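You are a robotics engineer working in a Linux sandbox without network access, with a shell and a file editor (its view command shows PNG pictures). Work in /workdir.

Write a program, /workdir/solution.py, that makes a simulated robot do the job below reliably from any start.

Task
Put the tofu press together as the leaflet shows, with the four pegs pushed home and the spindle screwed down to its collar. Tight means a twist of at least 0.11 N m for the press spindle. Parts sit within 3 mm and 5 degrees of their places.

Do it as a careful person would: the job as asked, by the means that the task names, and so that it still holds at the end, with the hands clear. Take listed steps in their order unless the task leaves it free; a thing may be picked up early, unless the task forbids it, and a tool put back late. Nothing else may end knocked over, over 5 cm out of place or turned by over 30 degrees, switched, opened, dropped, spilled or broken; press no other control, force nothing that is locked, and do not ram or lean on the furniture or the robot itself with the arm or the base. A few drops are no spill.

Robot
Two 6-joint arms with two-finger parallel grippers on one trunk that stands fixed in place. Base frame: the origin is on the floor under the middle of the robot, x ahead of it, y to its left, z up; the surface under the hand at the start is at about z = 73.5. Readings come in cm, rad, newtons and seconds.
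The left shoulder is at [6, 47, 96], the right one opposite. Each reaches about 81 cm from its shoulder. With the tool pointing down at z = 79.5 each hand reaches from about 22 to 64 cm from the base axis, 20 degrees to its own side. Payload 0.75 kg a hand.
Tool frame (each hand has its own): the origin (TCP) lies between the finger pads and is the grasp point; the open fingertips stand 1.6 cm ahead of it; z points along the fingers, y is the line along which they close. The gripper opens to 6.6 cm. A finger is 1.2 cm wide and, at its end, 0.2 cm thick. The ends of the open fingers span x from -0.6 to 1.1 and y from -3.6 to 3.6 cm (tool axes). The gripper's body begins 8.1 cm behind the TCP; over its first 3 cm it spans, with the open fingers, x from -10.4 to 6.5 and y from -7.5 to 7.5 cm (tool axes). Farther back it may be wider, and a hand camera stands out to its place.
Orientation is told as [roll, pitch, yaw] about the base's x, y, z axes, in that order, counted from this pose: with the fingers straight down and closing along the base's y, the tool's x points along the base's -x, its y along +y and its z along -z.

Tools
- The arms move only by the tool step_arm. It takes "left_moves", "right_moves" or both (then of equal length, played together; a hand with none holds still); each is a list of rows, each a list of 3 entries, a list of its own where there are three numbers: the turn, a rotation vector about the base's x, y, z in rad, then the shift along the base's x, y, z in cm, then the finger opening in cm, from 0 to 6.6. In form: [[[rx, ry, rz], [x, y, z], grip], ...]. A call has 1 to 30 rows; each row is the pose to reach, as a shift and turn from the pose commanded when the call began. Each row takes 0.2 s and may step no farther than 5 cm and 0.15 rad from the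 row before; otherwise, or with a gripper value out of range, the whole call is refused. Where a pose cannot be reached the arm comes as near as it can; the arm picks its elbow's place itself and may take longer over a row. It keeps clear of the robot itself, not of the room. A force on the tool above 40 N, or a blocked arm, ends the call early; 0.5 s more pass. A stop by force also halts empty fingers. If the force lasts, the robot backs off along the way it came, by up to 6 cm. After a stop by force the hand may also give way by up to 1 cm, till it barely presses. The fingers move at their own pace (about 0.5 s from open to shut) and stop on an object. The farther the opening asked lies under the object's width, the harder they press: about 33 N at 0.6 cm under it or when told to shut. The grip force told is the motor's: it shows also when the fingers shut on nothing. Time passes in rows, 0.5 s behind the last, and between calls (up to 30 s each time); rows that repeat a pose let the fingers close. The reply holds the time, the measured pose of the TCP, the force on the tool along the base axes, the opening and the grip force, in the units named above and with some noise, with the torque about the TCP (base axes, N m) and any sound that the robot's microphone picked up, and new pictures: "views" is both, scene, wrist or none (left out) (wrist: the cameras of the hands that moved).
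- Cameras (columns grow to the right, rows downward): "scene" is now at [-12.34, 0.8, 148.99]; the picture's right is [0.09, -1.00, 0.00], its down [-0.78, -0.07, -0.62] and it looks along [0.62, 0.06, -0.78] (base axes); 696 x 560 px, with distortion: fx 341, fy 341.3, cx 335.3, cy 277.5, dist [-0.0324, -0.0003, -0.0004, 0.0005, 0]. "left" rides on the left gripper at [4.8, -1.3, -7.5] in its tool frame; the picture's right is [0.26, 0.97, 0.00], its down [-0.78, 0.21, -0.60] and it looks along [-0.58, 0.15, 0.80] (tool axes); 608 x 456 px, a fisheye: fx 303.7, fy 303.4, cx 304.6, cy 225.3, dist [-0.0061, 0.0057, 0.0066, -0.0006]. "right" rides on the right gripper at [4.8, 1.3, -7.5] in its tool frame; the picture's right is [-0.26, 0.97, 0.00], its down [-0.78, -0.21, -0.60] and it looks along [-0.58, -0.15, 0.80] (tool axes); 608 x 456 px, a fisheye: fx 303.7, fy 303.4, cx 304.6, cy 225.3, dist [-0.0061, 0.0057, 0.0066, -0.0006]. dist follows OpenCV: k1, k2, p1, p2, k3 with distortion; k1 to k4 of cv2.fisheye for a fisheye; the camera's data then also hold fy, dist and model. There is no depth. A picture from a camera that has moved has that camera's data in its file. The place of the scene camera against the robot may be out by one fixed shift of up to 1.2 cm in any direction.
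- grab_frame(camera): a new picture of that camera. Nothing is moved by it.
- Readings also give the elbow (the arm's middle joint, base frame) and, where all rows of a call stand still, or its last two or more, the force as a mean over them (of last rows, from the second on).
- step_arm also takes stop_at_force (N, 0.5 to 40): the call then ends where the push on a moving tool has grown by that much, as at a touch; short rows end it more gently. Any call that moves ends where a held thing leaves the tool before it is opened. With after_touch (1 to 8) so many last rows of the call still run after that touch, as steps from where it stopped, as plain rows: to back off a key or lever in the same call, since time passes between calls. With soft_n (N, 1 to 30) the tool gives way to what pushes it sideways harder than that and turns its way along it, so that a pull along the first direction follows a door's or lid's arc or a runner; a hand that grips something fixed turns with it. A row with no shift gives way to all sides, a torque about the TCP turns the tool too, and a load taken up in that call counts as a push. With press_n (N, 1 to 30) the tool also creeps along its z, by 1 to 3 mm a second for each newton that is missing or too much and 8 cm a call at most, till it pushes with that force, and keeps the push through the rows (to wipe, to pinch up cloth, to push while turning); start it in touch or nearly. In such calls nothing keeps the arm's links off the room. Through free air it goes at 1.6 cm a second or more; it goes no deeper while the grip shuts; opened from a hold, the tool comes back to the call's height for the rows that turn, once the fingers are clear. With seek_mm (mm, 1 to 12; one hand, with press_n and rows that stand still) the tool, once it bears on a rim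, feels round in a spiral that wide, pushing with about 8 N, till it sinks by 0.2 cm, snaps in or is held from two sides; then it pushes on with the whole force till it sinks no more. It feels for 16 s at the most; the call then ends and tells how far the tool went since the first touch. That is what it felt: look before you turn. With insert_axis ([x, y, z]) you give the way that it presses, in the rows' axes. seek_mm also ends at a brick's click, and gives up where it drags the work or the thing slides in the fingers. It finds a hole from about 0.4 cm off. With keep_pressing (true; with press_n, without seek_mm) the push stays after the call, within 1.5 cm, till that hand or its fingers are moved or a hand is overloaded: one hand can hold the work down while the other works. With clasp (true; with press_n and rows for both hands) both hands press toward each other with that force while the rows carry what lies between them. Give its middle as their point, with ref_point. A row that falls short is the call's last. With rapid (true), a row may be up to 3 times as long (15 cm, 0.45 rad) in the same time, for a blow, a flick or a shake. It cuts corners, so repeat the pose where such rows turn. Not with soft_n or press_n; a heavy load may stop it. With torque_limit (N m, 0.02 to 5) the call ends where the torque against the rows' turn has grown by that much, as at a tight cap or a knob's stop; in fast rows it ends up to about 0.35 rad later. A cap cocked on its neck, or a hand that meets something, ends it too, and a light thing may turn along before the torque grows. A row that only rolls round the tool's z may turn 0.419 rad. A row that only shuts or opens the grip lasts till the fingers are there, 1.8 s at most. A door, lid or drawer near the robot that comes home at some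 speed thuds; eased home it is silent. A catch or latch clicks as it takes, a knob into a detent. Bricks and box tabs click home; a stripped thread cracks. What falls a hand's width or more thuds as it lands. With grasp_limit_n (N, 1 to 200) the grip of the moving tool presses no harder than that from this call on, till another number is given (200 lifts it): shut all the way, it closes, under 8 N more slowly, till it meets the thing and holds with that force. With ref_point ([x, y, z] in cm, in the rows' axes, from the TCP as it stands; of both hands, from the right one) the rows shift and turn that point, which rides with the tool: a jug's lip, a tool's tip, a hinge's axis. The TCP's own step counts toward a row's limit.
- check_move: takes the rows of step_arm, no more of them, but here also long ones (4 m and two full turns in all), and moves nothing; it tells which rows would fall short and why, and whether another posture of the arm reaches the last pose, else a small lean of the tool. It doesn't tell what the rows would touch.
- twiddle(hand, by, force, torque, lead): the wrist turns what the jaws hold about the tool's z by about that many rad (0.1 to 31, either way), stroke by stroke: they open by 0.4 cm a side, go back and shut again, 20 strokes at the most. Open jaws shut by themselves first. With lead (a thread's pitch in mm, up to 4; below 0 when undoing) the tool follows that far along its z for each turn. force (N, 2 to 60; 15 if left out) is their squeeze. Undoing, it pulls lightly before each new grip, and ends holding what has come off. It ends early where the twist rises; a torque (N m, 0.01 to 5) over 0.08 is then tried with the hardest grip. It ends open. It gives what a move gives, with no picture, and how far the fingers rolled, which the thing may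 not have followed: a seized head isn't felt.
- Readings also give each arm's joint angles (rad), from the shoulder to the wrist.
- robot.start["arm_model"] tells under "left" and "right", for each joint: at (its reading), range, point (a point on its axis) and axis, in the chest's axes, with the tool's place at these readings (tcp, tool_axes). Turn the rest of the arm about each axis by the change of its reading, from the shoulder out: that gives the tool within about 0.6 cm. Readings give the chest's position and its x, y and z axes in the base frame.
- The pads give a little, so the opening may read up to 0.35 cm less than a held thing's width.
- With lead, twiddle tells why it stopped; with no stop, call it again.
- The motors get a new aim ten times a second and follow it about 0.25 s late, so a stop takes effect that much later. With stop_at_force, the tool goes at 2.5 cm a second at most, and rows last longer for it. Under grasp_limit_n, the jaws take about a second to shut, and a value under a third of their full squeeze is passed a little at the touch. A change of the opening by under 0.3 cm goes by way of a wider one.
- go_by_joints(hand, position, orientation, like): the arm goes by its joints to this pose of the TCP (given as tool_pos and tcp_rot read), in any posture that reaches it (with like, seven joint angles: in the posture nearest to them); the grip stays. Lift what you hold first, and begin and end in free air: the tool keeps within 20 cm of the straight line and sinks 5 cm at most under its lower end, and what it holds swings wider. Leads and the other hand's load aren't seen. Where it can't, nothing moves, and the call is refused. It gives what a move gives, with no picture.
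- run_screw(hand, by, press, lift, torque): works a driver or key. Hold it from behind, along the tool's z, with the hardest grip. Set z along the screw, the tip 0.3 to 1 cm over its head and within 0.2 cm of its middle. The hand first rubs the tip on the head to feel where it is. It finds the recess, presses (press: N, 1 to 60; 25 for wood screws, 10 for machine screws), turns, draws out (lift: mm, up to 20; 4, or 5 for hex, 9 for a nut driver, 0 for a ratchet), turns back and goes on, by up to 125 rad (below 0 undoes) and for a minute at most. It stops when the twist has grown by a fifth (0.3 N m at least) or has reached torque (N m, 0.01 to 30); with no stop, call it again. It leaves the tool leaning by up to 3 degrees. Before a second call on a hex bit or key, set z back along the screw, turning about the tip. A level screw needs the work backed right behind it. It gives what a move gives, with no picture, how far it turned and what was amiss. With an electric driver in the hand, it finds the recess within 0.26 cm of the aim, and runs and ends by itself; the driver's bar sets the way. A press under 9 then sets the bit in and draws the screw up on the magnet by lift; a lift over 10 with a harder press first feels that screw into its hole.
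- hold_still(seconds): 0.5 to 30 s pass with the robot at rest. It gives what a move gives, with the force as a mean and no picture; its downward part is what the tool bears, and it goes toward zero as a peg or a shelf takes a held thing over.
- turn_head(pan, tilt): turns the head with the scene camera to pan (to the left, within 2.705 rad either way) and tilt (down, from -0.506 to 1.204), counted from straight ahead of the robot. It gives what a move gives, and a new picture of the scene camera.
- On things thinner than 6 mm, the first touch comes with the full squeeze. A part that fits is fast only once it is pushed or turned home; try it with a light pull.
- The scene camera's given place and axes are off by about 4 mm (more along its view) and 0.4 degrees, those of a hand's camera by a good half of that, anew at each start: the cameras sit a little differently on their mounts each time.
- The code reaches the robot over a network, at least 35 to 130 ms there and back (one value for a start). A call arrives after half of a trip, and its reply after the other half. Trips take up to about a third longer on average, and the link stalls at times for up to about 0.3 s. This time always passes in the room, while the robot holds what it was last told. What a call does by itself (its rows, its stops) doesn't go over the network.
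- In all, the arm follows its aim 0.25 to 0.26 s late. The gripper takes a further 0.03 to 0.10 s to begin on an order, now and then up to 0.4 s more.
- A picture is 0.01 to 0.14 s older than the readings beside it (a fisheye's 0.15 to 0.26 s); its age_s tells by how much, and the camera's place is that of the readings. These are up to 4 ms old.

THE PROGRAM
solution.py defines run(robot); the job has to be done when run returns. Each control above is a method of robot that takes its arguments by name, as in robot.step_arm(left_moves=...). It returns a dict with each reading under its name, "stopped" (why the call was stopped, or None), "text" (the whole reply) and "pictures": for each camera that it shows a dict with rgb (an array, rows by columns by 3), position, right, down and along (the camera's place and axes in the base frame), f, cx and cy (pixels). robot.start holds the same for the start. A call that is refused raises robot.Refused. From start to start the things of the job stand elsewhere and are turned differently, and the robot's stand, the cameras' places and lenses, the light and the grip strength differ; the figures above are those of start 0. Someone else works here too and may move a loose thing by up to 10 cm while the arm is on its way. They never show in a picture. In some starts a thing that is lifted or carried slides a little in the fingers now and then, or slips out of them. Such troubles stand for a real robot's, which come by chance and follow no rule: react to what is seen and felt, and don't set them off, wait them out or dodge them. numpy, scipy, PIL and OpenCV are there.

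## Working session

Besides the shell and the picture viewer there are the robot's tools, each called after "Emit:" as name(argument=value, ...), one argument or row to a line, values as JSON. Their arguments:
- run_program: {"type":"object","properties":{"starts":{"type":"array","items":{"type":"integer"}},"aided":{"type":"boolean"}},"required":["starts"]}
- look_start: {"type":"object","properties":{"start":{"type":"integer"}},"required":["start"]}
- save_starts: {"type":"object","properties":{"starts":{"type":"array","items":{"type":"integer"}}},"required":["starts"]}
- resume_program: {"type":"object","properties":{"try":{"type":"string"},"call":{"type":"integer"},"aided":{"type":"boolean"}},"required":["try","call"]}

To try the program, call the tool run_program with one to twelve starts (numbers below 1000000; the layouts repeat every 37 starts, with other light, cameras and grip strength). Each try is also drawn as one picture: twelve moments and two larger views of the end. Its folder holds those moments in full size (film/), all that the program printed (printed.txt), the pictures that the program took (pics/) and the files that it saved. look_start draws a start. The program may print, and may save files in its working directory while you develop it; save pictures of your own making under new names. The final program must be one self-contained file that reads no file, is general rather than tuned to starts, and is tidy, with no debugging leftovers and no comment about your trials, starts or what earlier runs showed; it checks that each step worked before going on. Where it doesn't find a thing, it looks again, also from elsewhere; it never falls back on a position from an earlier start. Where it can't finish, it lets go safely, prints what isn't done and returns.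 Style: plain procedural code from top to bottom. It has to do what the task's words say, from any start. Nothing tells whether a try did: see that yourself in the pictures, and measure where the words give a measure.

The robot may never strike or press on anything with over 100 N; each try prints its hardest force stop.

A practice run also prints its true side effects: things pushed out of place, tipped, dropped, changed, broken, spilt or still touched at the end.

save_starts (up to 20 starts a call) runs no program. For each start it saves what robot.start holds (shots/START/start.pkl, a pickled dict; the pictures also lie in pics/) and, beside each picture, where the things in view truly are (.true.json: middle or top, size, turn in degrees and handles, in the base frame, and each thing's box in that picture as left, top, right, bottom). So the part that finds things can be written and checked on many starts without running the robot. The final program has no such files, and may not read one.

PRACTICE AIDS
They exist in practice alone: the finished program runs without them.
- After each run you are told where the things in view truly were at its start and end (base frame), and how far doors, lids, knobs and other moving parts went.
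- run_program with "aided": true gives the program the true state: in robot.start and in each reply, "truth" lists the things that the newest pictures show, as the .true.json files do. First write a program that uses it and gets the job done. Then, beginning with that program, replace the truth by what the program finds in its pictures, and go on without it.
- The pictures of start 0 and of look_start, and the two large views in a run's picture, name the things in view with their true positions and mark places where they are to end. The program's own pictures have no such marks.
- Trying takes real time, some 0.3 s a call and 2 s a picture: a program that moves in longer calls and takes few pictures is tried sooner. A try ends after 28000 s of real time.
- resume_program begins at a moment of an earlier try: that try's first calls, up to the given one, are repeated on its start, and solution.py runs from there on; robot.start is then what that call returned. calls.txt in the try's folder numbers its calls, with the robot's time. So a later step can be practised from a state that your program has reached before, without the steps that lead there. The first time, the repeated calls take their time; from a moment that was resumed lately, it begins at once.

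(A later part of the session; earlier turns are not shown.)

```bash
cd /workdir && cat src/10_math.py src/20_models.py src/30_state.py
```

```text
"""Put the tofu press together in the order of its leaflet.

Every part, both hands and the three cameras are nodes of one pose estimate. Pictures correct
it by matching the edges of solid models, and each grasp, handover and insertion is planned
from it and then checked against new pictures. Lengths are in cm, angles in rad, and poses are
4 x 4 matrices.
"""
import cv2
import numpy as np
from scipy.sparse.csgraph import dijkstra
from scipy.spatial.transform import Rotation

HANDS = ("left", "right")
OTHER = {"left": "right", "right": "left"}
SIDE = {"left": 1, "right": -1}
BOTH = (-1, 1)
X, Y, Z = 0, 1, 2
PI = np.pi
EYE = np.eye(4)
TABLE_HEIGHT = 73.5
RANDOM = np.random.default_rng(0)
inv = np.linalg.inv


# ---------------------------------------------------------------- poses

def norm(v):
    return np.sqrt(np.einsum("...i,...i", v, v))


def unit(v):
    return v / (norm(v)[..., None] + 1e-12)


def shift(p):
    p = np.asarray(p, float)
    pose = np.zeros(p.shape[:-1] + (4, 4)) + EYE
    pose[..., :3, 3] = p
    return pose


def turn(axis, angle):
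    pose = np.zeros(np.shape(angle) + (4, 4)) + EYE
    i, j = (axis + 1) % 3, (axis + 2) % 3
    pose[..., i, i] = pose[..., j, j] = np.cos(angle)
    pose[..., j, i] = np.sin(angle)
    pose[..., i, j] = -np.sin(angle)
    return pose


def turns(count):
    """Evenly spaced turns about z."""
    return turn(Z, np.arange(count) * 2 * PI / count)


def at(pose, points):
    """Points carried by one pose or by each of many."""
    return points @ np.swapaxes(pose[..., :3, :3], -1, -2) + pose[..., None, :3, 3]


def from_step(step):
    """The pose given by a shift and a rotation vector."""
    step = np.array(step, float)
    pose = shift(step[..., :3])
    pose[..., :3, :3] = Rotation.from_rotvec(step[..., 3:]).as_matrix()
    return pose


def to_step(pose):
    return np.concatenate([pose[..., :3, 3], Rotation.from_matrix(pose[..., :3, :3]).as_rotvec()], -1)


def adjoint(pose):
    """Maps a small step in a pose's own axes to the same step in its parent's axes."""
    axes, out = pose[:3, :3], np.zeros((6, 6))
    out[:3, :3] = out[3:, 3:] = axes
    out[:3, 3:] = np.cross(pose[:3, 3], axes.T).T
    return out


def grid(*ranges):
    return np.stack(np.meshgrid(*ranges, indexing="ij"), -1).reshape(-1, len(ranges))


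# ---------------------------------------------------------------- the arms

JOINT_AXES = (Z, Y, Y, Z, Y, Z)
UPPER_ARM, FOREARM, WRIST_TO_TCP = (6.0, 0.0, 30.0), 30.0, 19.97
JOINT_LOW = np.array([-2.0, -1.2, 0.42, -2.8, 0.22, -2.9])
JOINT_HIGH = np.array([2.0, 1.19, 2.7, 2.8, 2.12, 2.9])


def shoulder(hand):
    return np.array([6.0, 47.0 * SIDE[hand], 96.0])


def arm_frames(hand, q):
    """The poses of the six joints and of the tool."""
    none = (0, 0, 0)
    pose, frames = shift(shoulder(hand)), []
    for k, link in enumerate((none, none, UPPER_ARM, (0, 0, FOREARM), none, none)):
        pose = pose @ shift(link) @ turn(JOINT_AXES[k], q[..., k])
        frames.append(pose)
    return frames + [pose @ shift((0, 0, WRIST_TO_TCP))]


def tool_pose(hand, q):
    return arm_frames(hand, q)[-1]


def joints_for(hand, pose):
    """Joint angles, elbow up, for tool poses; a pose too far away gets an elbow out of range."""
    wrist = pose[..., :3, 3] - WRIST_TO_TCP * pose[..., :3, 2] - shoulder(hand)
    upper, crank = np.hypot(UPPER_ARM[X], UPPER_ARM[Z]), np.arctan2(UPPER_ARM[X], UPPER_ARM[Z])
    bend = np.arccos(np.clip((norm(wrist) ** 2 - upper ** 2 - FOREARM ** 2) / (2 * upper * FOREARM), -1, 1))
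    lean = np.arctan2(norm(wrist[..., :2]), wrist[..., Z])
    lean = lean - np.arctan2(FOREARM * np.sin(bend), upper + FOREARM * np.cos(bend))
    waist = np.arctan2(wrist[..., Y], wrist[..., X])
    rest = turn(Y, -lean - bend) @ turn(Z, -waist) @ pose
    return np.stack([waist, lean - crank, bend + crank, np.arctan2(rest[..., 1, 2], rest[..., 0, 2]),
                     np.arccos(np.clip(rest[..., 2, 2], -1, 1)), np.arctan2(rest[..., 2, 1], -rest[..., 2, 0])], -1)


def leeway(q):
    """How far a posture is from the nearest joint limit."""
    return np.minimum(q - JOINT_LOW, JOINT_HIGH - q).min(-1)


def finger_balls():
    """Balls (x, y, z, radius) that fill the finger whose pad lies in the plane y = 0."""
    balls = []
    for z in (1.45, 1.1, 0.7, 0.2, -0.4, -1.1, -1.9, -2.9, -4.0, -5.4):
        inner, outer = max(0, -0.13 * z), min(0.92 - 0.43 * z, 2.9)
        radius = (outer - inner) / 2
        back, front = min(-0.5, -0.62 + 0.35 * z) + 0.6 * radius, 1.27 - 0.24 * z - 0.6 * radius
        balls += [(x, inner + radius, z, radius) for x in np.linspace(back, front, 4)]
    return np.array(balls + [(x, 1.9, -7.2, 1.6) for x in (-1.4, 1.4)])


def body_balls(hand):
    """Balls that fill the gripper's rail, motor, bracket and camera."""
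    rail = [(x, y, -9.6, 2.0) for x in (-1.2, 1.2) for y in np.linspace(-6.2, 6.2, 6)]
    motor = [(-1.0, 0, -13.0, 3.8), (-0.5, 0, -16.5, 3.8)]
    bracket = [(-5.5, 0, -12.5, 2.0)] + [(x, y, -12.2, 2.8) for x in (-8.0, -9.6) for y in (-0.8, 0.8)]
    return np.array(rail + motor + bracket + [(5.3, -1.4 * SIDE[hand], -8.3, 1.8)])


FINGER_BALLS = finger_balls()
HAND_BALLS = {hand: np.vstack([FINGER_BALLS, FINGER_BALLS * [1, -1, 1, 1], body_balls(hand)]) for hand in HANDS}


def hand_balls(hand, opening):
    """Centres, in the tool's axes, and radii of the hand's balls at one or many openings."""
    balls = HAND_BALLS[hand]
    jaw = np.sign(balls[:, :3]) * [0, 0.5, 0] * (np.arange(len(balls)) < 2 * len(FINGER_BALLS))[:, None]
    return balls[:, :3] + np.multiply.outer(opening, jaw), balls[:, 3]


def arm_balls(hand, q, opening):
    """Centres and radii of balls that fill the arm and the hand at one or many postures."""
    frames, (centres, radii) = arm_frames(hand, q), hand_balls(hand, opening)
    upper, fore = np.linspace((0, 0, 16), (3, 0, 30), 3), np.linspace((0, 0, 0), (0, 0, FOREARM), 9)
    centres = np.concatenate([at(frames[1], upper), at(frames[2], fore), at(frames[6], centres)], -2)
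    return centres, np.r_[[5.5] * len(upper), [4.5] * len(fore), radii]


# ---------------------------------------------------------------- solid models

UNKNOWN, BLUE, WHITE, PALE, RED, DARK = range(6)
# Per material: log red/blue, log red/green, and log brightness against the mat's.
COLOURS = np.array([[0, 0, 0], [-0.5, -0.24, 0], [0, 0, 0.3], [0.4, 0.14, 0.2], [0.61, 0.3, -0.4], [0.3, 0.21, -0.5]])

PLATE, SOCKET_X, SOCKET_TOP, SLAT_X, LONG_Y, SHORT_X = 2.0, 11.54, 5.6, 3.11, 5.07, 6.54
SHOULDER_Z, LOWER_HOLE, UPPER_HOLE, BEAM_TOP = 13.0, 2.03, 15.75, 2.2
PEG_SHANK, THREAD_Z, COLLAR_Z, KNOB_Z, KNOB_TOP, KNOB_FLATS = 4.6, 3.3, 5.1, 6.6, 8.45, 3.88


def box(x, y, low, high, length, width, material, rotation=EYE):
    half = np.array([length, width, high - low]) / 2
    return shift((x, y, (low + high) / 2)) @ rotation, half, False, material


def post(x, y, low, high, radius, material):
    return shift((x, y, (low + high) / 2)), np.array([radius, radius, (high - low) / 2]), True, material


def ring(centre, radius, rotation=EYE):
    """Points and directions along the rim of a hole."""
    rim = shift(centre) @ rotation @ turns(max(8, int(22 * radius))) @ shift((radius, 0, 0))
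    return rim[:, :3, 3], rim[:, :3, Y]


def material_at(solids, points):
    found = np.full(len(points), -1)
    for frame, half, is_round, material in solids:
        u = np.abs(at(inv(frame), points)) / half
        found[(u.max(1) <= 1) & (norm(u[:, :2]) * is_round <= 1)] = material
    return found


def solid_edges(half, is_round):
    """Points on a solid's edges, with the edges' directions and the normals of both faces."""
    edges, axes = [], np.eye(3)
    if is_round:
        for end in BOTH:
            points, along = ring((0, 0, end * half[Z]), half[X])
            edges.append((points, along, unit(points * [1, 1, 0]), unit(points * [0, 0, 1])))
    else:
        for k, a, b in grid(range(3), BOTH, BOTH):
            one, two = a * axes[k - 1], b * axes[k - 2]
            count = int(np.clip(half[k] / 0.17, 1, 24))
            points = (np.linspace(-1, 1, 2 * count + 1)[1::2, None] * axes[k] + one + two) * half
            edges.append(np.broadcast_arrays(points, axes[k], one, two))
    return [np.vstack(column) for column in zip(*edges)]


def shape(solids, rings=(), scenery=()):
    """A model: its solids, its outer edges, and points that fill it. Scenery gives no edges."""
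    edges = list(rings)
    for frame, half, is_round, material in solids:
        points, along, one, two = solid_edges(half, is_round)
        beside = [material_at(solids, at(frame, points + 0.01 * way)) for way in (one + two, one - two, two - one)]
        outer = (np.array(beside) != material).all(0)
        edges.append((at(frame, points[outer]), along[outer] @ frame[:3, :3].T))
    points, along = (np.vstack(column) for column in zip(*edges))
    cloud = RANDOM.uniform(points.min(0), points.max(0), (3000, 3))
    cloud = cloud[material_at(solids, cloud) >= 0][:240]
    frames, half, is_round, material = (np.array(column) for column in zip(*solids, *scenery))
    return dict(frames=frames, half=half, round=is_round, material=material, points=points, along=along,
                cloud=cloud, cloud_material=material_at(solids, cloud))


def mat_shape():
    """The work mat, from the middle of its top, with the fixtures on and around it."""
    scenery = [box(7.5, -8.5, -5, -1.2, 75, 130, PALE), box(-5.5, -62.5, -1.2, 6.5, 41, 29, UNKNOWN),
               box(17.0, 22.5, -1.8, 28, 0.5, 42, UNKNOWN, turn(Y, 0.48)), box(37, -53, -1.2, 9, 18, 28, UNKNOWN)]
    scenery += [box(0, 59, -1.2, 70, 120, 2, UNKNOWN)]
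    fixtures = [box(-24.47, -27.5, 0, 1.4, 0.6, 17.6, WHITE), box(-20.35, -27.5, 0, 1.8, 0.6, 16.8, WHITE)]
    fixtures += [box(x, 34.25, 0, 1.8, 0.8, 16.6, WHITE) for x in (-13.5, -7.5)]
    fixtures += [box(1, y, 0, 1.8, 3.78, 4.78, WHITE) for y in (-22, -29.5)]
    fixtures += [post(1, -38.5, 0, 1.8, 1.28, WHITE), post(-11.5, -38.5, 0, 1.3, 1.16, WHITE)]
    return shape([box(0, 0, -1.2, 0, 56, 90, BLUE)] + fixtures[4:], scenery=scenery + fixtures[:4])


def bed_shape():
    solids, rings = [box(0, 0, 0, PLATE, 28, 16, PALE)], []
    for a, b in grid(BOTH, BOTH):
        solids += [box(a * SOCKET_X + b * 1.945, 0, PLATE, SOCKET_TOP, 0.77, 3.68, RED),
                   box(a * SOCKET_X, b * 1.45, PLATE, SOCKET_TOP, 3.12, 0.78, RED),
                   box(0, a * LONG_Y + b * 0.82, PLATE, PLATE + 0.67, 9, 0.35, RED),
                   box(a * 8.92, b * LONG_Y, PLATE, PLATE + 0.67, 0.35, 1.56, RED),
                   post(a * SLAT_X, b * 2.2, PLATE, PLATE + 1.02, 0.39, RED)]
        rings.append(ring((a * SOCKET_X, b * 1.84, PLATE + LOWER_HOLE), 0.45, turn(X, PI / 2)))
    return shape(solids, rings)


def upright_shape():
    return shape([box(0, 0, 0, SHOULDER_Z, 3, 2, RED), box(0, 0, SHOULDER_Z, 17.6, 1.8, 2, RED)],
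                 [ring((0, y, z), 0.45, turn(X, PI / 2)) for y in BOTH for z in (LOWER_HOLE, UPPER_HOLE)])


def beam_shape():
    solids, end = [box(0, 0, 0, BEAM_TOP, 2 * SOCKET_X - 1.95, 3.6, RED)], 14 - SOCKET_X - 0.975
    solids += [box(a * (14 - end / 2), 0, 0, BEAM_TOP, end, 3.6, RED) for a in BOTH]
    solids += [box(a * SOCKET_X, b * 1.4325, 0, BEAM_TOP, 1.95, 0.735, RED) for a in BOTH for b in BOTH]
    return shape(solids, [ring((0, 0, z), 0.97) for z in (0, BEAM_TOP)])


def slat_shape():
    drains = [ring((x, y, 1.6), 0.18) for x in (-1.4, 1.4) for y in (-3, -1.5, 0, 1.5, 3)]
    return shape([box(0, 0, 0, 1.6, 4.6, 7.8, PALE)], drains + [ring((0, y, 1.6), 0.455) for y in (-2.2, 2.2)])


def side_shape(length, notch, notch_low):
    """A side of the mould, with two notches through its upper or its lower half."""
    end = length / 2 - notch - 0.61
    return shape([box(0, 0, 3 - notch_low, 6 - notch_low, length, 1.1, PALE),
                  box(0, 0, notch_low, notch_low + 3, 2 * notch - 1.22, 1.1, PALE)]
                 + [box(a * (length - end) / 2, 0, notch_low, notch_low + 3, end, 1.1, PALE) for a in BOTH])


def spindle_shape():
    knob = [box(0, 0, KNOB_Z, KNOB_TOP, KNOB_FLATS / 3 ** 0.5, KNOB_FLATS, RED, third) for third in turns(3)]
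    return shape([post(0, 0, 0, THREAD_Z, 0.75, RED), post(0, 0, THREAD_Z, COLLAR_Z, 0.85, RED),
                  post(0, 0, COLLAR_Z, KNOB_Z, 1.31, RED)] + knob)


SHAPES = {
    "mat": mat_shape(), "bed": bed_shape(), "upright": upright_shape(), "beam": beam_shape(), "slat": slat_shape(),
    "long side": side_shape(17.2, SHORT_X, 3), "short side": side_shape(14.2, LONG_Y, 0), "spindle": spindle_shape(),
    "lid": shape([box(0, 0, 0, 1.1, 11.6, 8.6, PALE), box(0, 0, 1.1, 5.2, 6, 2.8, RED)], [ring((0, 0, 5.2), 0.67)]),
    "block": shape([post(0, 0, 0, 1, 0.59, RED), post(0, 0, 1, 3.7, 1.8, RED), post(0, 0, 3.7, 4, 1.5, RED)]),
    "peg": shape([post(0, 0, 0, 0.5, 0.32, DARK), post(0, 0, 0.5, PEG_SHANK, 0.4, DARK),
                  post(0, 0, PEG_SHANK, 6.8, 0.8, DARK)]),
}
# Per kind of part, largest first: how many there are, how many turns about z leave it the same,
# and the turns by which it can rest on a flat surface, the usual one first.
ON_FACE = [turn(X, PI / 2)]
KINDS = {
    "bed": (1, 2, [EYE]),
    "beam": (1, 2, [EYE] + ON_FACE),
    "long side": (2, 2, [EYE] + ON_FACE),
    "short side": (2, 2, [EYE] + ON_FACE),
    "lid": (1, 2, [EYE, turn(X, 2.19)]),
    "upright": (2, 2, [EYE, turn(Y, PI / 2)] + ON_FACE),
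    "slat": (2, 2, [EYE, turn(Y, PI / 2)]),
    "spindle": (1, 6, [EYE, turn(X, PI), turn(X, 1.39)]),
    "block": (1, 24, [EYE, turn(X, PI), turn(X, 0.69)] + ON_FACE),
    "peg": (4, 24, [turn(X, 1.48)]),
}
PARTS = {f"{kind} {k + 1}" if count > 1 else kind: kind for kind, (count, _, _) in KINDS.items() for k in range(count)}
# Where the racks on the mat hold their parts.
RACK_SLOTS = {
    "short side": [shift((-10.5, y, 0.3)) for y in (27.5, 32)],
    "long side": [shift((-10.5, y, 0.3)) for y in (36.5, 41)],
    "peg": [shift((-18.4, y, 1.7)) @ turn(Y, -PI / 2) for y in (-20, -25, -30, -35)],
}


def model(name):
    return SHAPES[PARTS.get(name, name)]


def symmetries(name):
    return turns(KINDS[PARTS[name]][1])


# ---------------------------------------------------------------- the pose estimate

# A node has a pose in its parent's axes and six slots in the covariance. A hand hangs on its
# arm's joint readings plus their unknown offsets; its own pose is the small error left over.
NAMES = [hand + end for hand in HANDS for end in (" joints", "", " camera")] + ["scene camera", "mat", *PARTS]
SLOTS = {name: slice(6 * k, 6 * k + 6) for k, name in enumerate(NAMES)}
SIZE = 6 * len(NAMES)
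COVARIANCE = np.zeros((SIZE, SIZE))
PARENT, LOCAL = {}, {}
ARMS = {hand: {} for hand in HANDS}
WANDER = np.array([0.12, 0.12, 0.12, 0.0035, 0.0035, 0.0035])


def locate(name):
    """A node's pose in the base frame, and how that pose moves with the estimate's slots."""
    slope = np.zeros((6, SIZE))
    if name is None:
        return EYE, slope
    if name.endswith("joints"):
        hand = name.split()[0]
        frames = arm_frames(hand, ARMS[hand]["read"] + LOCAL[name])
        axes = np.array([frame[:3, axis] for frame, axis in zip(frames, JOINT_AXES)])
        slope[:, SLOTS[name]] = np.hstack([np.cross([frame[:3, 3] for frame in frames[:6]], axes), axes]).T
        return frames[6], slope
    pose, slope = locate(PARENT[name])
    pose = pose @ LOCAL[name]
    slope[:, SLOTS[name]] = adjoint(pose)
    return pose, slope


def pose_of(name):
    return locate(name)[0]


def relative(name, base):
    """A node's pose in another's axes, and how it moves in its own axes with the slots."""
    (pose, slope), (base_pose, base_slope) = locate(name), locate(base)
    return inv(base_pose) @ pose, adjoint(inv(pose)) @ (slope - base_slope)


def posture(hand):
    return joints_for(hand, pose_of(hand))


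def bodies():
    return [name for name in ("mat", *PARTS) if name in PARENT]


def held_by(hand):
    return next((name for name in PARTS if PARENT.get(name) == hand), None)


def nudge(step):
    for name in PARENT:
        part = step[SLOTS[name]]
        if part.any():
            LOCAL[name] = LOCAL[name] + part if name.endswith("joints") else LOCAL[name] @ from_step(part)


def loosen(name, spread, frame=None):
    """Add uncertainty to a node, along and about the axes of a frame (its own by default)."""
    carry = np.eye(6) if frame is None else adjoint(inv(pose_of(name)) @ frame)
    COVARIANCE[SLOTS[name], SLOTS[name]] += (carry * np.square(spread)) @ carry.T


def put(name, parent, pose, spread):
    """Start a node afresh at a pose in the base frame, uncertain along the base's axes."""
    PARENT[name], LOCAL[name] = parent, inv(pose_of(parent)) @ pose
    COVARIANCE[SLOTS[name]] = COVARIANCE[:, SLOTS[name]] = 0
    loosen(name, spread, shift(pose[:3, 3]))


def attach(name, parent):
    """Let a part ride on another node from now on."""
    change = np.eye(SIZE)
    LOCAL[name], change[SLOTS[name]] = relative(name, parent)
    PARENT[name] = parent
    COVARIANCE[:] = change @ COVARIANCE @ change.T


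def constrain(name, base, expected, spread):
    """Take in that a node is at an expected pose in another's axes, within a spread."""
    pose, slope = relative(name, base)
    gain = COVARIANCE @ slope.T @ inv(slope @ COVARIANCE @ slope.T + np.diag(np.square(spread)))
    nudge(gain @ to_step(inv(pose) @ expected))
    COVARIANCE[:] -= gain @ slope @ COVARIANCE


def wander(hand, amount):
    """Forget part of what is known of a hand's leftover error, as its arm has moved."""
    keep = np.exp(-amount)
    LOCAL[hand] = from_step(keep * to_step(LOCAL[hand]))
    COVARIANCE[SLOTS[hand]] *= keep
    COVARIANCE[:, SLOTS[hand]] *= keep
    loosen(hand, WANDER * np.sqrt(1 - keep ** 2))


def remember():
    return dict(PARENT), dict(LOCAL), COVARIANCE.copy()


def restore(state):
    PARENT.clear()
    PARENT.update(state[0])
    LOCAL.update(state[1])
    COVARIANCE[:] = state[2]


def read_joints(reply, hand):
    roll, pitch, yaw = reply[hand + "_tcp_rot"]
    pose = shift(reply[hand + "_tool_pos"]) @ turn(Z, yaw) @ turn(Y, pitch) @ turn(X, roll) @ turn(Y, PI)
    return joints_for(hand, pose)


def stated_pose(picture):
    pose = shift(picture["position"])
    pose[:3, :3] = np.transpose([picture["right"], picture["down"], picture["along"]])
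    return from_step(to_step(pose))


def begin_estimate(start):
    PARENT.clear()
    COVARIANCE[:] = 0
    for hand in HANDS:
        joints, read = hand + " joints", read_joints(start, hand)
        ARMS[hand].update(read=read, width=start[hand + "_grip_width"])
        PARENT[joints], LOCAL[joints] = None, np.zeros(6)
        COVARIANCE[SLOTS[joints], SLOTS[joints]] = np.diag(np.square([0.025, 0.015, 0.015, 0.05, 0.03, 0.04]))
        put(hand, joints, tool_pose(hand, read), WANDER)
        put(hand + " camera", hand, stated_pose(start["pictures"][hand]), [0.25] * 3 + [0.005] * 3)
```

```bash
cd /workdir && cat src/40_vision.py src/45_search.py
```

```text
# ---------------------------------------------------------------- matching edges

def project(picture, points):
    """Pixels of points given in the camera's axes."""
    k, x, y, z = picture["dist"], points[..., X], points[..., Y], points[..., Z]
    if picture["model"] == "fisheye":
        off = np.hypot(x, y) + 1e-9
        angle = np.arctan2(off, z)
        a2 = angle * angle
        scale = angle * (1 + a2 * (k[0] + a2 * (k[1] + a2 * (k[2] + a2 * k[3])))) / off
        u, v = x * scale, y * scale
    else:
        x, y = x / z, y / z
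        r2 = x * x + y * y
        scale = 1 + r2 * (k[0] + r2 * (k[1] + r2 * k[4]))
        u = x * scale + 2 * k[2] * x * y + k[3] * (r2 + 2 * x * x)
        v = y * scale + 2 * k[3] * x * y + k[2] * (r2 + 2 * y * y)
    return np.stack([picture["cx"] + picture["f"] * u, picture["cy"] + picture["fy"] * v], -1)


def in_frame(picture, points, pixels):
    height, width = picture["rgb"].shape[:2]
    return ((pixels > 4) & (pixels < (width - 5, height - 5))).all(-1) & (points[..., Z] > 0.53 * norm(points))


def camera_pose(picture):
    return pose_of(picture["node"]) @ picture["offset"]


def prepare(picture, camera):
    """A picture with its linear colours and with the arms as its camera has them before it."""
    picture = dict(picture, camera=camera, node=camera + " camera", offset=EYE)
    picture["linear"] = cv2.GaussianBlur((picture["rgb"].astype(np.float32) / 255) ** 2.2, (0, 0), 0.6)
    picture["balls"] = arms_before(camera, camera_pose(picture), {hand: posture(hand) for hand in HANDS})
    return picture


def arms_before(camera, view, postures):
    """The balls of both arms in a camera's axes, without the one that the camera is in."""
    balls = []
    for hand in HANDS:
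        centres, radii = arm_balls(hand, postures[hand], ARMS[hand]["width"])
        balls.append(np.c_[at(inv(view), centres), radii + (0.15 if hand == camera else 0.25)])
    balls = np.vstack(balls)
    return balls[norm(balls[:, :3]) > balls[:, 3] + 1]


def arm_depth(balls, rays):
    """How far each ray runs before it meets an arm."""
    along = rays @ balls[:, :3].T
    return np.where(along > np.sqrt(norm(balls[:, :3]) ** 2 - balls[:, 3] ** 2), along, 1e3).min(1)


def solids_in(view, names):
    """The solids of the named bodies in a camera's axes."""
    solids = {key: np.concatenate([model(name)[key] for name in names]) for key in ("half", "round", "material")}
    solids["frames"] = np.concatenate([inv(view) @ pose_of(name) @ model(name)["frames"] for name in names])
    solids["material"] = np.r_[solids["material"], UNKNOWN]
    return solids


def cast(solids, rays, shrink=0.0):
    """Per ray from the camera: the distance to the first solid, and three times its number plus its face's axis."""
    half, centres = solids["half"] - shrink, solids["frames"][:, :3, 3]
    tangent = norm(centres) ** 2 - norm(half) ** 2
    ray, solid = np.nonzero(rays @ centres.T > np.where(tangent > 0, np.sqrt(np.abs(tangent)), -1e9))
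    scaled = solids["frames"][:, :3, :3] / half[:, None]
    origin = -np.einsum("mi,mij->mj", centres, scaled)[solid]
    way = np.einsum("ni,nij->nj", rays[ray], scaled[solid]) + 1e-12
    middle, extent = -origin / way, 1 / np.abs(way)
    k = solids["round"][solid]
    speed = norm(way[k, :2]) ** 2
    nearest = -(origin[k, :2] * way[k, :2]).sum(1) / speed
    chord = nearest ** 2 - (norm(origin[k, :2]) ** 2 - 1) / speed
    middle[k, :2], extent[k, :2] = nearest[:, None], (np.sign(chord) * np.sqrt(np.abs(chord)))[:, None]
    enter = middle - extent
    distance = enter.max(1)
    hits = np.nonzero((distance < (middle + extent).min(1)) & (distance > 0))[0]
    hits = hits[np.argsort(-distance[hits])]
    depth, face = np.full(len(rays), 1e3), np.full(len(rays), -3)
    depth[ray[hits]], face[ray[hits]] = distance[hits], 3 * solid[hits] + enter[hits].argmax(1)
    return depth, face


def finger_edges(opening):
    """Points and directions on the sharp edges of both fingers, in the tool's axes."""
    lines = np.array([[(-2.03, 0.52, -4), (-0.07, -0.01, 1.57)], [(-0.07, -0.01, 1.57), (0.92, -0.01, 1.555)],
                      [(0.92, 0.25, 1.555), (1.745, 1.945, -2.5)]])
    points, along = [], []
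    for side, k in grid(BOTH, range(3)):
        start, end = (lines[k] + [0, opening / 2, 0]) * [1, side, 1]
        points.append(np.linspace(start, end, 14)[2:-2])
        along.append(np.tile(unit(end - start), (10, 1)))
    return np.vstack(points), np.vstack(along)


def outline(name, view):
    """A body's edges and the outlines of its round solids, in a camera's axes."""
    pose = inv(view) @ pose_of(name)
    if name in HANDS:
        points, along = finger_edges(ARMS[name]["width"])
        return at(pose, points), along @ pose[:3, :3].T
    body = model(name)
    points, along = [at(pose, body["points"])], [body["along"] @ pose[:3, :3].T]
    wooden = body["round"] & (body["material"] >= PALE)
    for frame, (radius, _, half) in zip(pose @ body["frames"][wooden], body["half"][wooden]):
        eye = -frame[:3, 3] @ frame[:3, :3]
        heights = np.linspace(-half, half, 2 * max(1, int(half / 0.15)) + 1)[1::2]
        angles = np.arctan2(eye[Y], eye[X]) + np.multiply(BOTH, np.arccos(min(1, radius / norm(eye[:2]))))
        angle, height = grid(angles, heights).T
        points.append(at(frame, np.c_[radius * np.cos(angle), radius * np.sin(angle), height]))
        along.append(np.tile(frame[:3, Z], (len(angle), 1)))
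    return np.vstack(points), np.vstack(along)


def expected_edges(picture, names):
    """The edge points of the named bodies that the picture should show."""
    view = camera_pose(picture)
    solids, outlines = solids_in(view, bodies()), [outline(name, view) for name in names]
    owner = np.concatenate([np.full(len(points), k) for k, (points, _) in enumerate(outlines)])
    points, along = (np.vstack(column) for column in zip(*outlines))
    pixels, rays, distance = project(picture, points), unit(points), norm(points)
    finger = np.array([name in HANDS for name in names])[owner]
    own = np.array([name == picture["camera"] for name in names])[owner]
    k = np.nonzero(in_frame(picture, points, pixels) & (own | ~finger))[0]
    k = k[own[k] | (arm_depth(picture["balls"], rays[k]) > distance[k])]
    k = k[cast(solids, rays[k], 0.01)[0] > distance[k] - 0.005]
    points, pixels, across = points[k], pixels[k], unit(np.cross(rays[k], along[k]))
    tangent = 100 * (project(picture, points + 0.01 * along[k]) - pixels)
    normal = unit(tangent)[:, ::-1] * [-1, 1]
    scale = 100 * ((project(picture, points + 0.01 * across) - pixels) * normal).sum(1, keepdims=True) + 1e-9
    beside = unit(points + across / scale * np.array([-2.6, -0.3, 0.3, 2.6])[:, None, None])
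    faces = cast(solids, beside.reshape(-1, 3))[1].reshape(4, -1)
    return dict(owner=owner[k], pixels=pixels, tangent=unit(tangent), normal=normal,
                slope=np.c_[across, np.cross(points, across)] * scale,
                materials=solids["material"][faces[[0, 3]] // 3] * ~own[k],
                length=np.minimum(1, norm(tangent) / 10),
                lone=own[k] | (faces[0] == faces[1]) & (faces[2] == faces[3]))


def edges_near(picture, edges, reach):
    """Offsets and strengths of the picture's best edges across each expected edge point."""
    offsets = np.arange(-reach - 3, reach + 3.1, 0.5)
    profile = 0
    for aside in (-1.2, 0, 1.2):
        line = (edges["pixels"] + aside * edges["tangent"])[:, None] + offsets[:, None] * edges["normal"][:, None]
        profile += cv2.remap(picture["linear"], line.astype(np.float32), None, cv2.INTER_LINEAR,
                             borderMode=cv2.BORDER_REPLICATE) / 3
    rise, shade = norm(profile[:, 5:-3] - profile[:, 3:-5]), 255 * profile ** (1 / 2.2)
    contrast = (norm(shade[:, 5:-3] - shade[:, 3:-5]) / (shade[:, 4:-4, 1] + 25)) ** 2
    hue = np.log((shade[..., :1] + 6) / (shade[..., :0:-1] + 6))
    change = (COLOURS[edges["materials"][1], :2] - COLOURS[edges["materials"][0], :2])[:, None]
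    telling = edges["materials"].all(0)[:, None] & (norm(change) > 0.4)
    agreement = np.clip(2.5 * ((hue[:, 8:] - hue[:, :-8]) * change).sum(2) / (norm(change) ** 2 + 1e-6), 0.05, 1)
    strength = contrast / (contrast + 0.08 ** 2) * np.where(telling, agreement, 0.7)
    strength = strength[:, 1:-1] * ((rise[:, 1:-1] > rise[:, :-2]) & (rise[:, 1:-1] >= rise[:, 2:]))
    row, best = np.arange(len(rise))[:, None], np.argsort(-strength, axis=1)[:, :4]
    before, peak, after = rise[row, best], rise[row, best + 1], rise[row, best + 2]
    fine = 0.25 * np.clip((before - after) / (before - 2 * peak + after - 1e-9), -1, 1)
    return offsets[best + 5] + fine, strength[row, best]


def gather_edges(pictures, names, reach):
    """Expected and found edges of all pictures, and per picture and body how they move with the slots."""
    found, slopes = [], []
    located = [locate(name)[1] for name in names]
    for number, picture in enumerate(pictures):
        into_camera, own = adjoint(inv(camera_pose(picture))), locate(picture["node"])[1]
        slopes += [into_camera @ (slope - own) for slope in located]
        edges = expected_edges(picture, names)
        if len(edges["owner"]):
            found.append((edges["owner"] + number * len(names), edges["slope"], edges["length"], edges["lone"],
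                          *edges_near(picture, edges, reach)))
    return [np.concatenate(column) for column in zip(*found)], np.array(slopes)


def fit(pictures, names, reaches=(12, 6, 3)):
    """Correct the estimate by the pictures' edges.

    Returns, per body, how much of its edges should show and the share of that which was found.
    """
    total, seen, share = np.zeros(SIZE), np.zeros(len(names)), np.zeros(len(names))
    posterior = COVARIANCE
    for reach in reaches:
        found, slopes = gather_edges(pictures, names, reach)
        if not found:
            break
        group, slope, length, lone, offsets, strength = found
        member = (group == np.arange(len(slopes))[:, None]) * 1.0
        prior = (slopes @ COVARIANCE @ slopes.transpose(0, 2, 1))[group]
        spread = 1.5 * np.sqrt(np.abs(np.einsum("ni,nij,nj->n", slope, prior, slope)))
        outer = (slope[:, :, None] * slope[:, None]).reshape(-1, 36)
        weight = length * np.where(lone, 1, 0.3 if reach > 3 else 0.05)
        step = np.zeros(SIZE)
        for blur in np.geomspace(reach / 2, reach / 5, 6):
            sigma = np.clip(spread, 0.6, blur)
            miss = offsets - (slope * (slopes @ step)[group]).sum(1)[:, None]
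            pull = strength * np.exp(-0.5 * (miss / sigma[:, None]) ** 2)
            match = pull.sum(1) / (pull.sum(1) + 0.12)
            shown, matched = member @ weight, member @ (weight * match)
            trust = np.clip((matched / (shown + 1.5) - (0.2 if reach <= 3 else 0)) / 0.2, 0, 1) / (1 + matched / 80)
            noise = weight * match * trust[group] / (1.6 * sigma) ** 2
            aim = (pull * offsets).sum(1) / (pull.sum(1) + 1e-9)
            stacked = slopes.reshape(-1, SIZE).T
            information = stacked @ (((member * noise) @ outer).reshape(-1, 6, 6) @ slopes).reshape(-1, SIZE)
            posterior = np.linalg.solve(np.eye(SIZE) + COVARIANCE @ information, COVARIANCE)
            step = posterior @ (stacked @ ((member * (noise * aim)) @ slope).ravel() + information @ total) - total
        nudge(step)
        total += step
        seen = shown.reshape(len(pictures), -1).sum(0)
        share = matched.reshape(len(pictures), -1).sum(0) / (seen + 1e-9)
    COVARIANCE[:] = (posterior + posterior.T) / 2
    return dict(zip(names, zip(seen, share)))


# ---------------------------------------------------------------- finding things by colour

FLAT = np.array([1, 1, 0, 0, 0, 1])
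RESTING = np.array([0.6, 0.6, 0.04, 0.01, 0.01, 0.15])


def likeness(picture):
    """Per pixel and material, how well the colour suits, from 0 to 1."""
    red, green, blue = np.log(255 * picture["linear"] ** (1 / 2.2) + 6).transpose(2, 0, 1)
    colour = np.dstack([red - blue, red - green, green - 4.8])
    mat = (colour < (-0.27, -0.11, 1)).all(2) & (green > 4.1)
    if mat.sum() > 1500:
        colour -= np.median(colour[mat], 0) - COLOURS[BLUE]
    near = np.exp(-0.5 * norm((colour[:, :, None] - np.float32(COLOURS)) / np.float32([0.22, 0.1, 0.6])) ** 2)
    wood = np.clip((colour[..., :1] + colour[..., 1:2] - 0.1) / 0.2, 0, 1)
    suits = np.where(np.arange(len(COLOURS)) >= PALE, wood, 1 - wood) * (0.55 + 0.45 * near)
    suits[..., UNKNOWN] = 0.75
    return suits


def coarse_rays(picture):
    """The rays through every third pixel."""
    height, width = picture["rgb"].shape[:2]
    pixels = grid(np.arange(1.0, height + 1, 3), np.arange(1.0, width + 1, 3))[:, None, ::-1].copy()
    lens = np.array([[picture["f"], 0, picture["cx"]], [0, picture["fy"], picture["cy"]], [0, 0, 1]])
    straighten = cv2.fisheye.undistortPoints if picture["model"] == "fisheye" else cv2.undistortPoints
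    flat = straighten(pixels, lens, np.array(picture["dist"], float))[:, 0]
    return unit(np.c_[flat, np.ones(len(flat))])


def evidence(picture, names):
    """What the named bodies and the arms explain of a picture: depth and material per coarse ray."""
    if "suits" not in picture:
        rays = coarse_rays(picture)
        arms = np.concatenate([arm_depth(picture["balls"], some) for some in np.array_split(rays, 8)])
        picture.update(suits=likeness(picture), rays=rays, arms=arms)
    view = camera_pose(picture)
    depth, material = picture["arms"], np.full(len(picture["arms"]), UNKNOWN)
    if names:
        solids = solids_in(view, names)
        distance, face = cast(solids, picture["rays"])
        depth, material = np.minimum(depth, distance), np.where(distance < depth, solids["material"][face // 3], UNKNOWN)
    return picture, inv(view), depth, material


def support(views, points, materials):
    """How much better the pictures are explained with these points, and how many of them they show."""
    gain = shown = 0
    for picture, into_camera, depth, explained in views:
        local = at(into_camera, points)
        pixels = project(picture, local)
        visible = in_frame(picture, local, pixels)
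        column, row = np.moveaxis(np.rint(pixels * visible[..., None]).astype(int), -1, 0)
        ray = row // 3 * -(-picture["rgb"].shape[1] // 3) + column // 3
        visible &= norm(local) < depth[ray] + 0.3
        better = picture["suits"][row, column, materials] - picture["suits"][row, column, explained[ray]]
        gain, shown = gain + (better * visible).mean(-1), shown + visible.mean(-1)
    return gain, shown


def jiggle(poses, spread):
    """Poses moved at random along and about the base's axes."""
    centre = shift(poses[:, :3, 3])
    return centre @ from_step(RANDOM.normal(size=(len(poses), 6)) * spread) @ inv(centre) @ poses


def climb(score, poses, spread, rounds=4):
    """The best-scoring pose near the given ones."""
    for k in range(rounds):
        best = poses[np.argsort(-score(poses))[:8]]
        poses = np.concatenate([best, jiggle(np.repeat(best, 12, 0), np.multiply(spread, 0.65 ** k))])
    return poses[np.argmax(score(poses))]


def resting_poses(name, any_way):
    """How a part may rest at the mat's origin: as laid out, or also as it may have fallen."""
    kind, body, poses = PARTS[name], model(name), []
    for rotation in KINDS[kind][2][:None if any_way or kind in ("block", "spindle") else 1]:
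        middle = at(rotation, body["cloud"]).mean(0)
        poses.append(shift((-middle[X], -middle[Y], -at(rotation, body["points"])[:, Z].min())) @ rotation)
    if kind == "peg":
        poses.append(shift((0, 3.4, 1.7)) @ turn(X, PI / 2))
    return poses


def search(name, pictures, any_way=False):
    """The pose on the mat at which a part best explains what the others leave; None if none does."""
    body, mat = model(name), pose_of("mat")
    views = [evidence(picture, [other for other in bodies() if other != name]) for picture in pictures]

    def score(poses, count=160):
        return support(views, at(poses, body["cloud"][:count]), body["cloud_material"][:count])[0]

    spots, found = mat @ shift(grid(np.arange(-30, 32, 0.9), np.arange(-48, 49, 0.9), [0])), []
    for rest in resting_poses(name, any_way):
        spun = at(turns(10) @ rest, body["cloud"][:10, None])[:, 0] * [0.4, 0.4, 1]
        likely = spots[np.argsort(-support(views, at(spots, spun), body["cloud_material"][:10])[0])[:200]]
        headings = turns(20)[:20 // min(KINDS[PARTS[name]][1], 20) if rest[Z, Z] > 0.99 else 20]
        poses = (likely[:, None] @ headings @ rest).reshape(-1, 4, 4)
        found.append(climb(score, poses[np.argsort(-score(poses, 30))[:100]], RESTING * FLAT))
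    best = found[np.argmax(score(np.array(found)) * np.r_[1.15, np.ones(len(found) - 1)])]
    gain, shown = support(views, at(best, body["cloud"]), body["cloud_material"])
    if name in PARENT and gain < score(pose_of(name)) + 0.25:
        return None
    return best if gain > max(0.2, 0.3 * shown) else None


def fit_from(pictures, name, starts, shown=None):
    """Set a node to that of the starting poses from which its edges match best."""
    before, trials = remember(), []
    for pose in starts:
        LOCAL[name] = inv(pose_of(PARENT[name])) @ pose
        seen, share = fit(pictures, [shown or name], (9, 3))[shown or name]
        trials.append((share * seen / (seen + 4), LOCAL[name]))
        restore(before)
    quality, LOCAL[name] = max(trials, key=lambda trial: trial[0])
    return quality


def find(name, pictures, any_way=False):
    """Search for a loose part and match its edges."""
    pose = search(name, pictures, any_way)
    if pose is None:
        return False
    exact = abs(pose[Z, Z]) > 0.99 and not PARTS[name].endswith("side")
    put(name, "mat", pose, RESTING + (0 if exact else np.array([0, 0, 0.2, 0.03, 0.03, 0])))
    spins = {"upright": turns(12)[:6], "spindle": turns(18)[:3]}.get(PARTS[name], [EYE])
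    fit_from(pictures, name, pose @ spins)
    return True


def find_in_rack(name, pictures):
    """Look for a part in the free slots of its rack."""
    body, views = model(name), [evidence(picture, bodies()) for picture in pictures]
    for slot in RACK_SLOTS.get(PARTS[name], []):
        pose = pose_of("mat") @ slot
        gain, shown = support(views, at(pose, body["cloud"]), body["cloud_material"])
        if gain > 0.25 * shown and all(norm(pose_of(other)[:3, 3] - pose[:3, 3]) > 2 for other in bodies()):
            put(name, "mat", pose, [0.2, 0.1, 0.06, 0.015, 0.015, 0.02])
            return True
    return False


def find_mat(picture):
    body, views = model("mat"), [evidence(picture, [])]
    points = grid(np.linspace(-27.5, 27.5, 18), np.linspace(-44.5, 44.5, 28), [0])
    poses = shift(grid(np.arange(40, 80, 3), np.arange(-24, 25, 3), [TABLE_HEIGHT - body["points"][:, Z].min()]))
    pose = climb(lambda some: support(views, at(some, points), BLUE)[0], poses, [2, 2, 0, 0, 0, 0.06], 6)
    put("mat", None, pose, [2, 2, 0.3, 0.002, 0.002, 0.03])
    return fit([picture], ["mat"], (14, 12, 6, 3))["mat"][1] > 0.4


def find_hand(hand, picture):
    """Learn how a hand's camera sits, by its fingers, and where the hand truly is, by the parts."""
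    camera = hand + " camera"
    fit_from([picture], camera, jiggle(np.tile(pose_of(camera), (24, 1, 1)), [0.2] * 3 + [0] * 3), hand)
    fit([picture], [hand], (3,))
    _, into_camera, arms, unknown = evidence(picture, [])
    view, tool = camera_pose(picture), pose_of(hand)
    solids = solids_in(view, bodies())
    depth, face = cast(solids, picture["rays"])
    materials = solids["material"][face // 3]
    wooden = np.nonzero(face // 3 >= len(model("mat")["half"]))[0]
    k = np.concatenate([RANDOM.permutation(group)[:300] for group in (wooden, np.nonzero(materials == BLUE)[0])])
    points = at(view, picture["rays"][k] * depth[k, None])
    views = [(picture, into_camera, arms, unknown)]

    def score(poses):
        gain, shown = support(views, at(tool @ inv(poses), points), materials[k])
        return (gain - 0.02) / (shown + 0.03)

    spread = np.array([0.7] * 3 + [0.05] * 3)
    best = climb(score, jiggle(np.tile(tool, (1200, 1, 1)), spread), spread / 2, 6)
    constrain(hand, "mat", inv(pose_of("mat")) @ best, [0.7] * 3 + [0.015] * 3)
    fit([picture], bodies(), (16, 12, 6, 3))


def pin(picture):
    """Fix a picture's camera to the mat, so that it can be used after the camera has moved on."""
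    picture.update(offset=inv(pose_of("mat")) @ camera_pose(picture), node="mat")
    return picture
```

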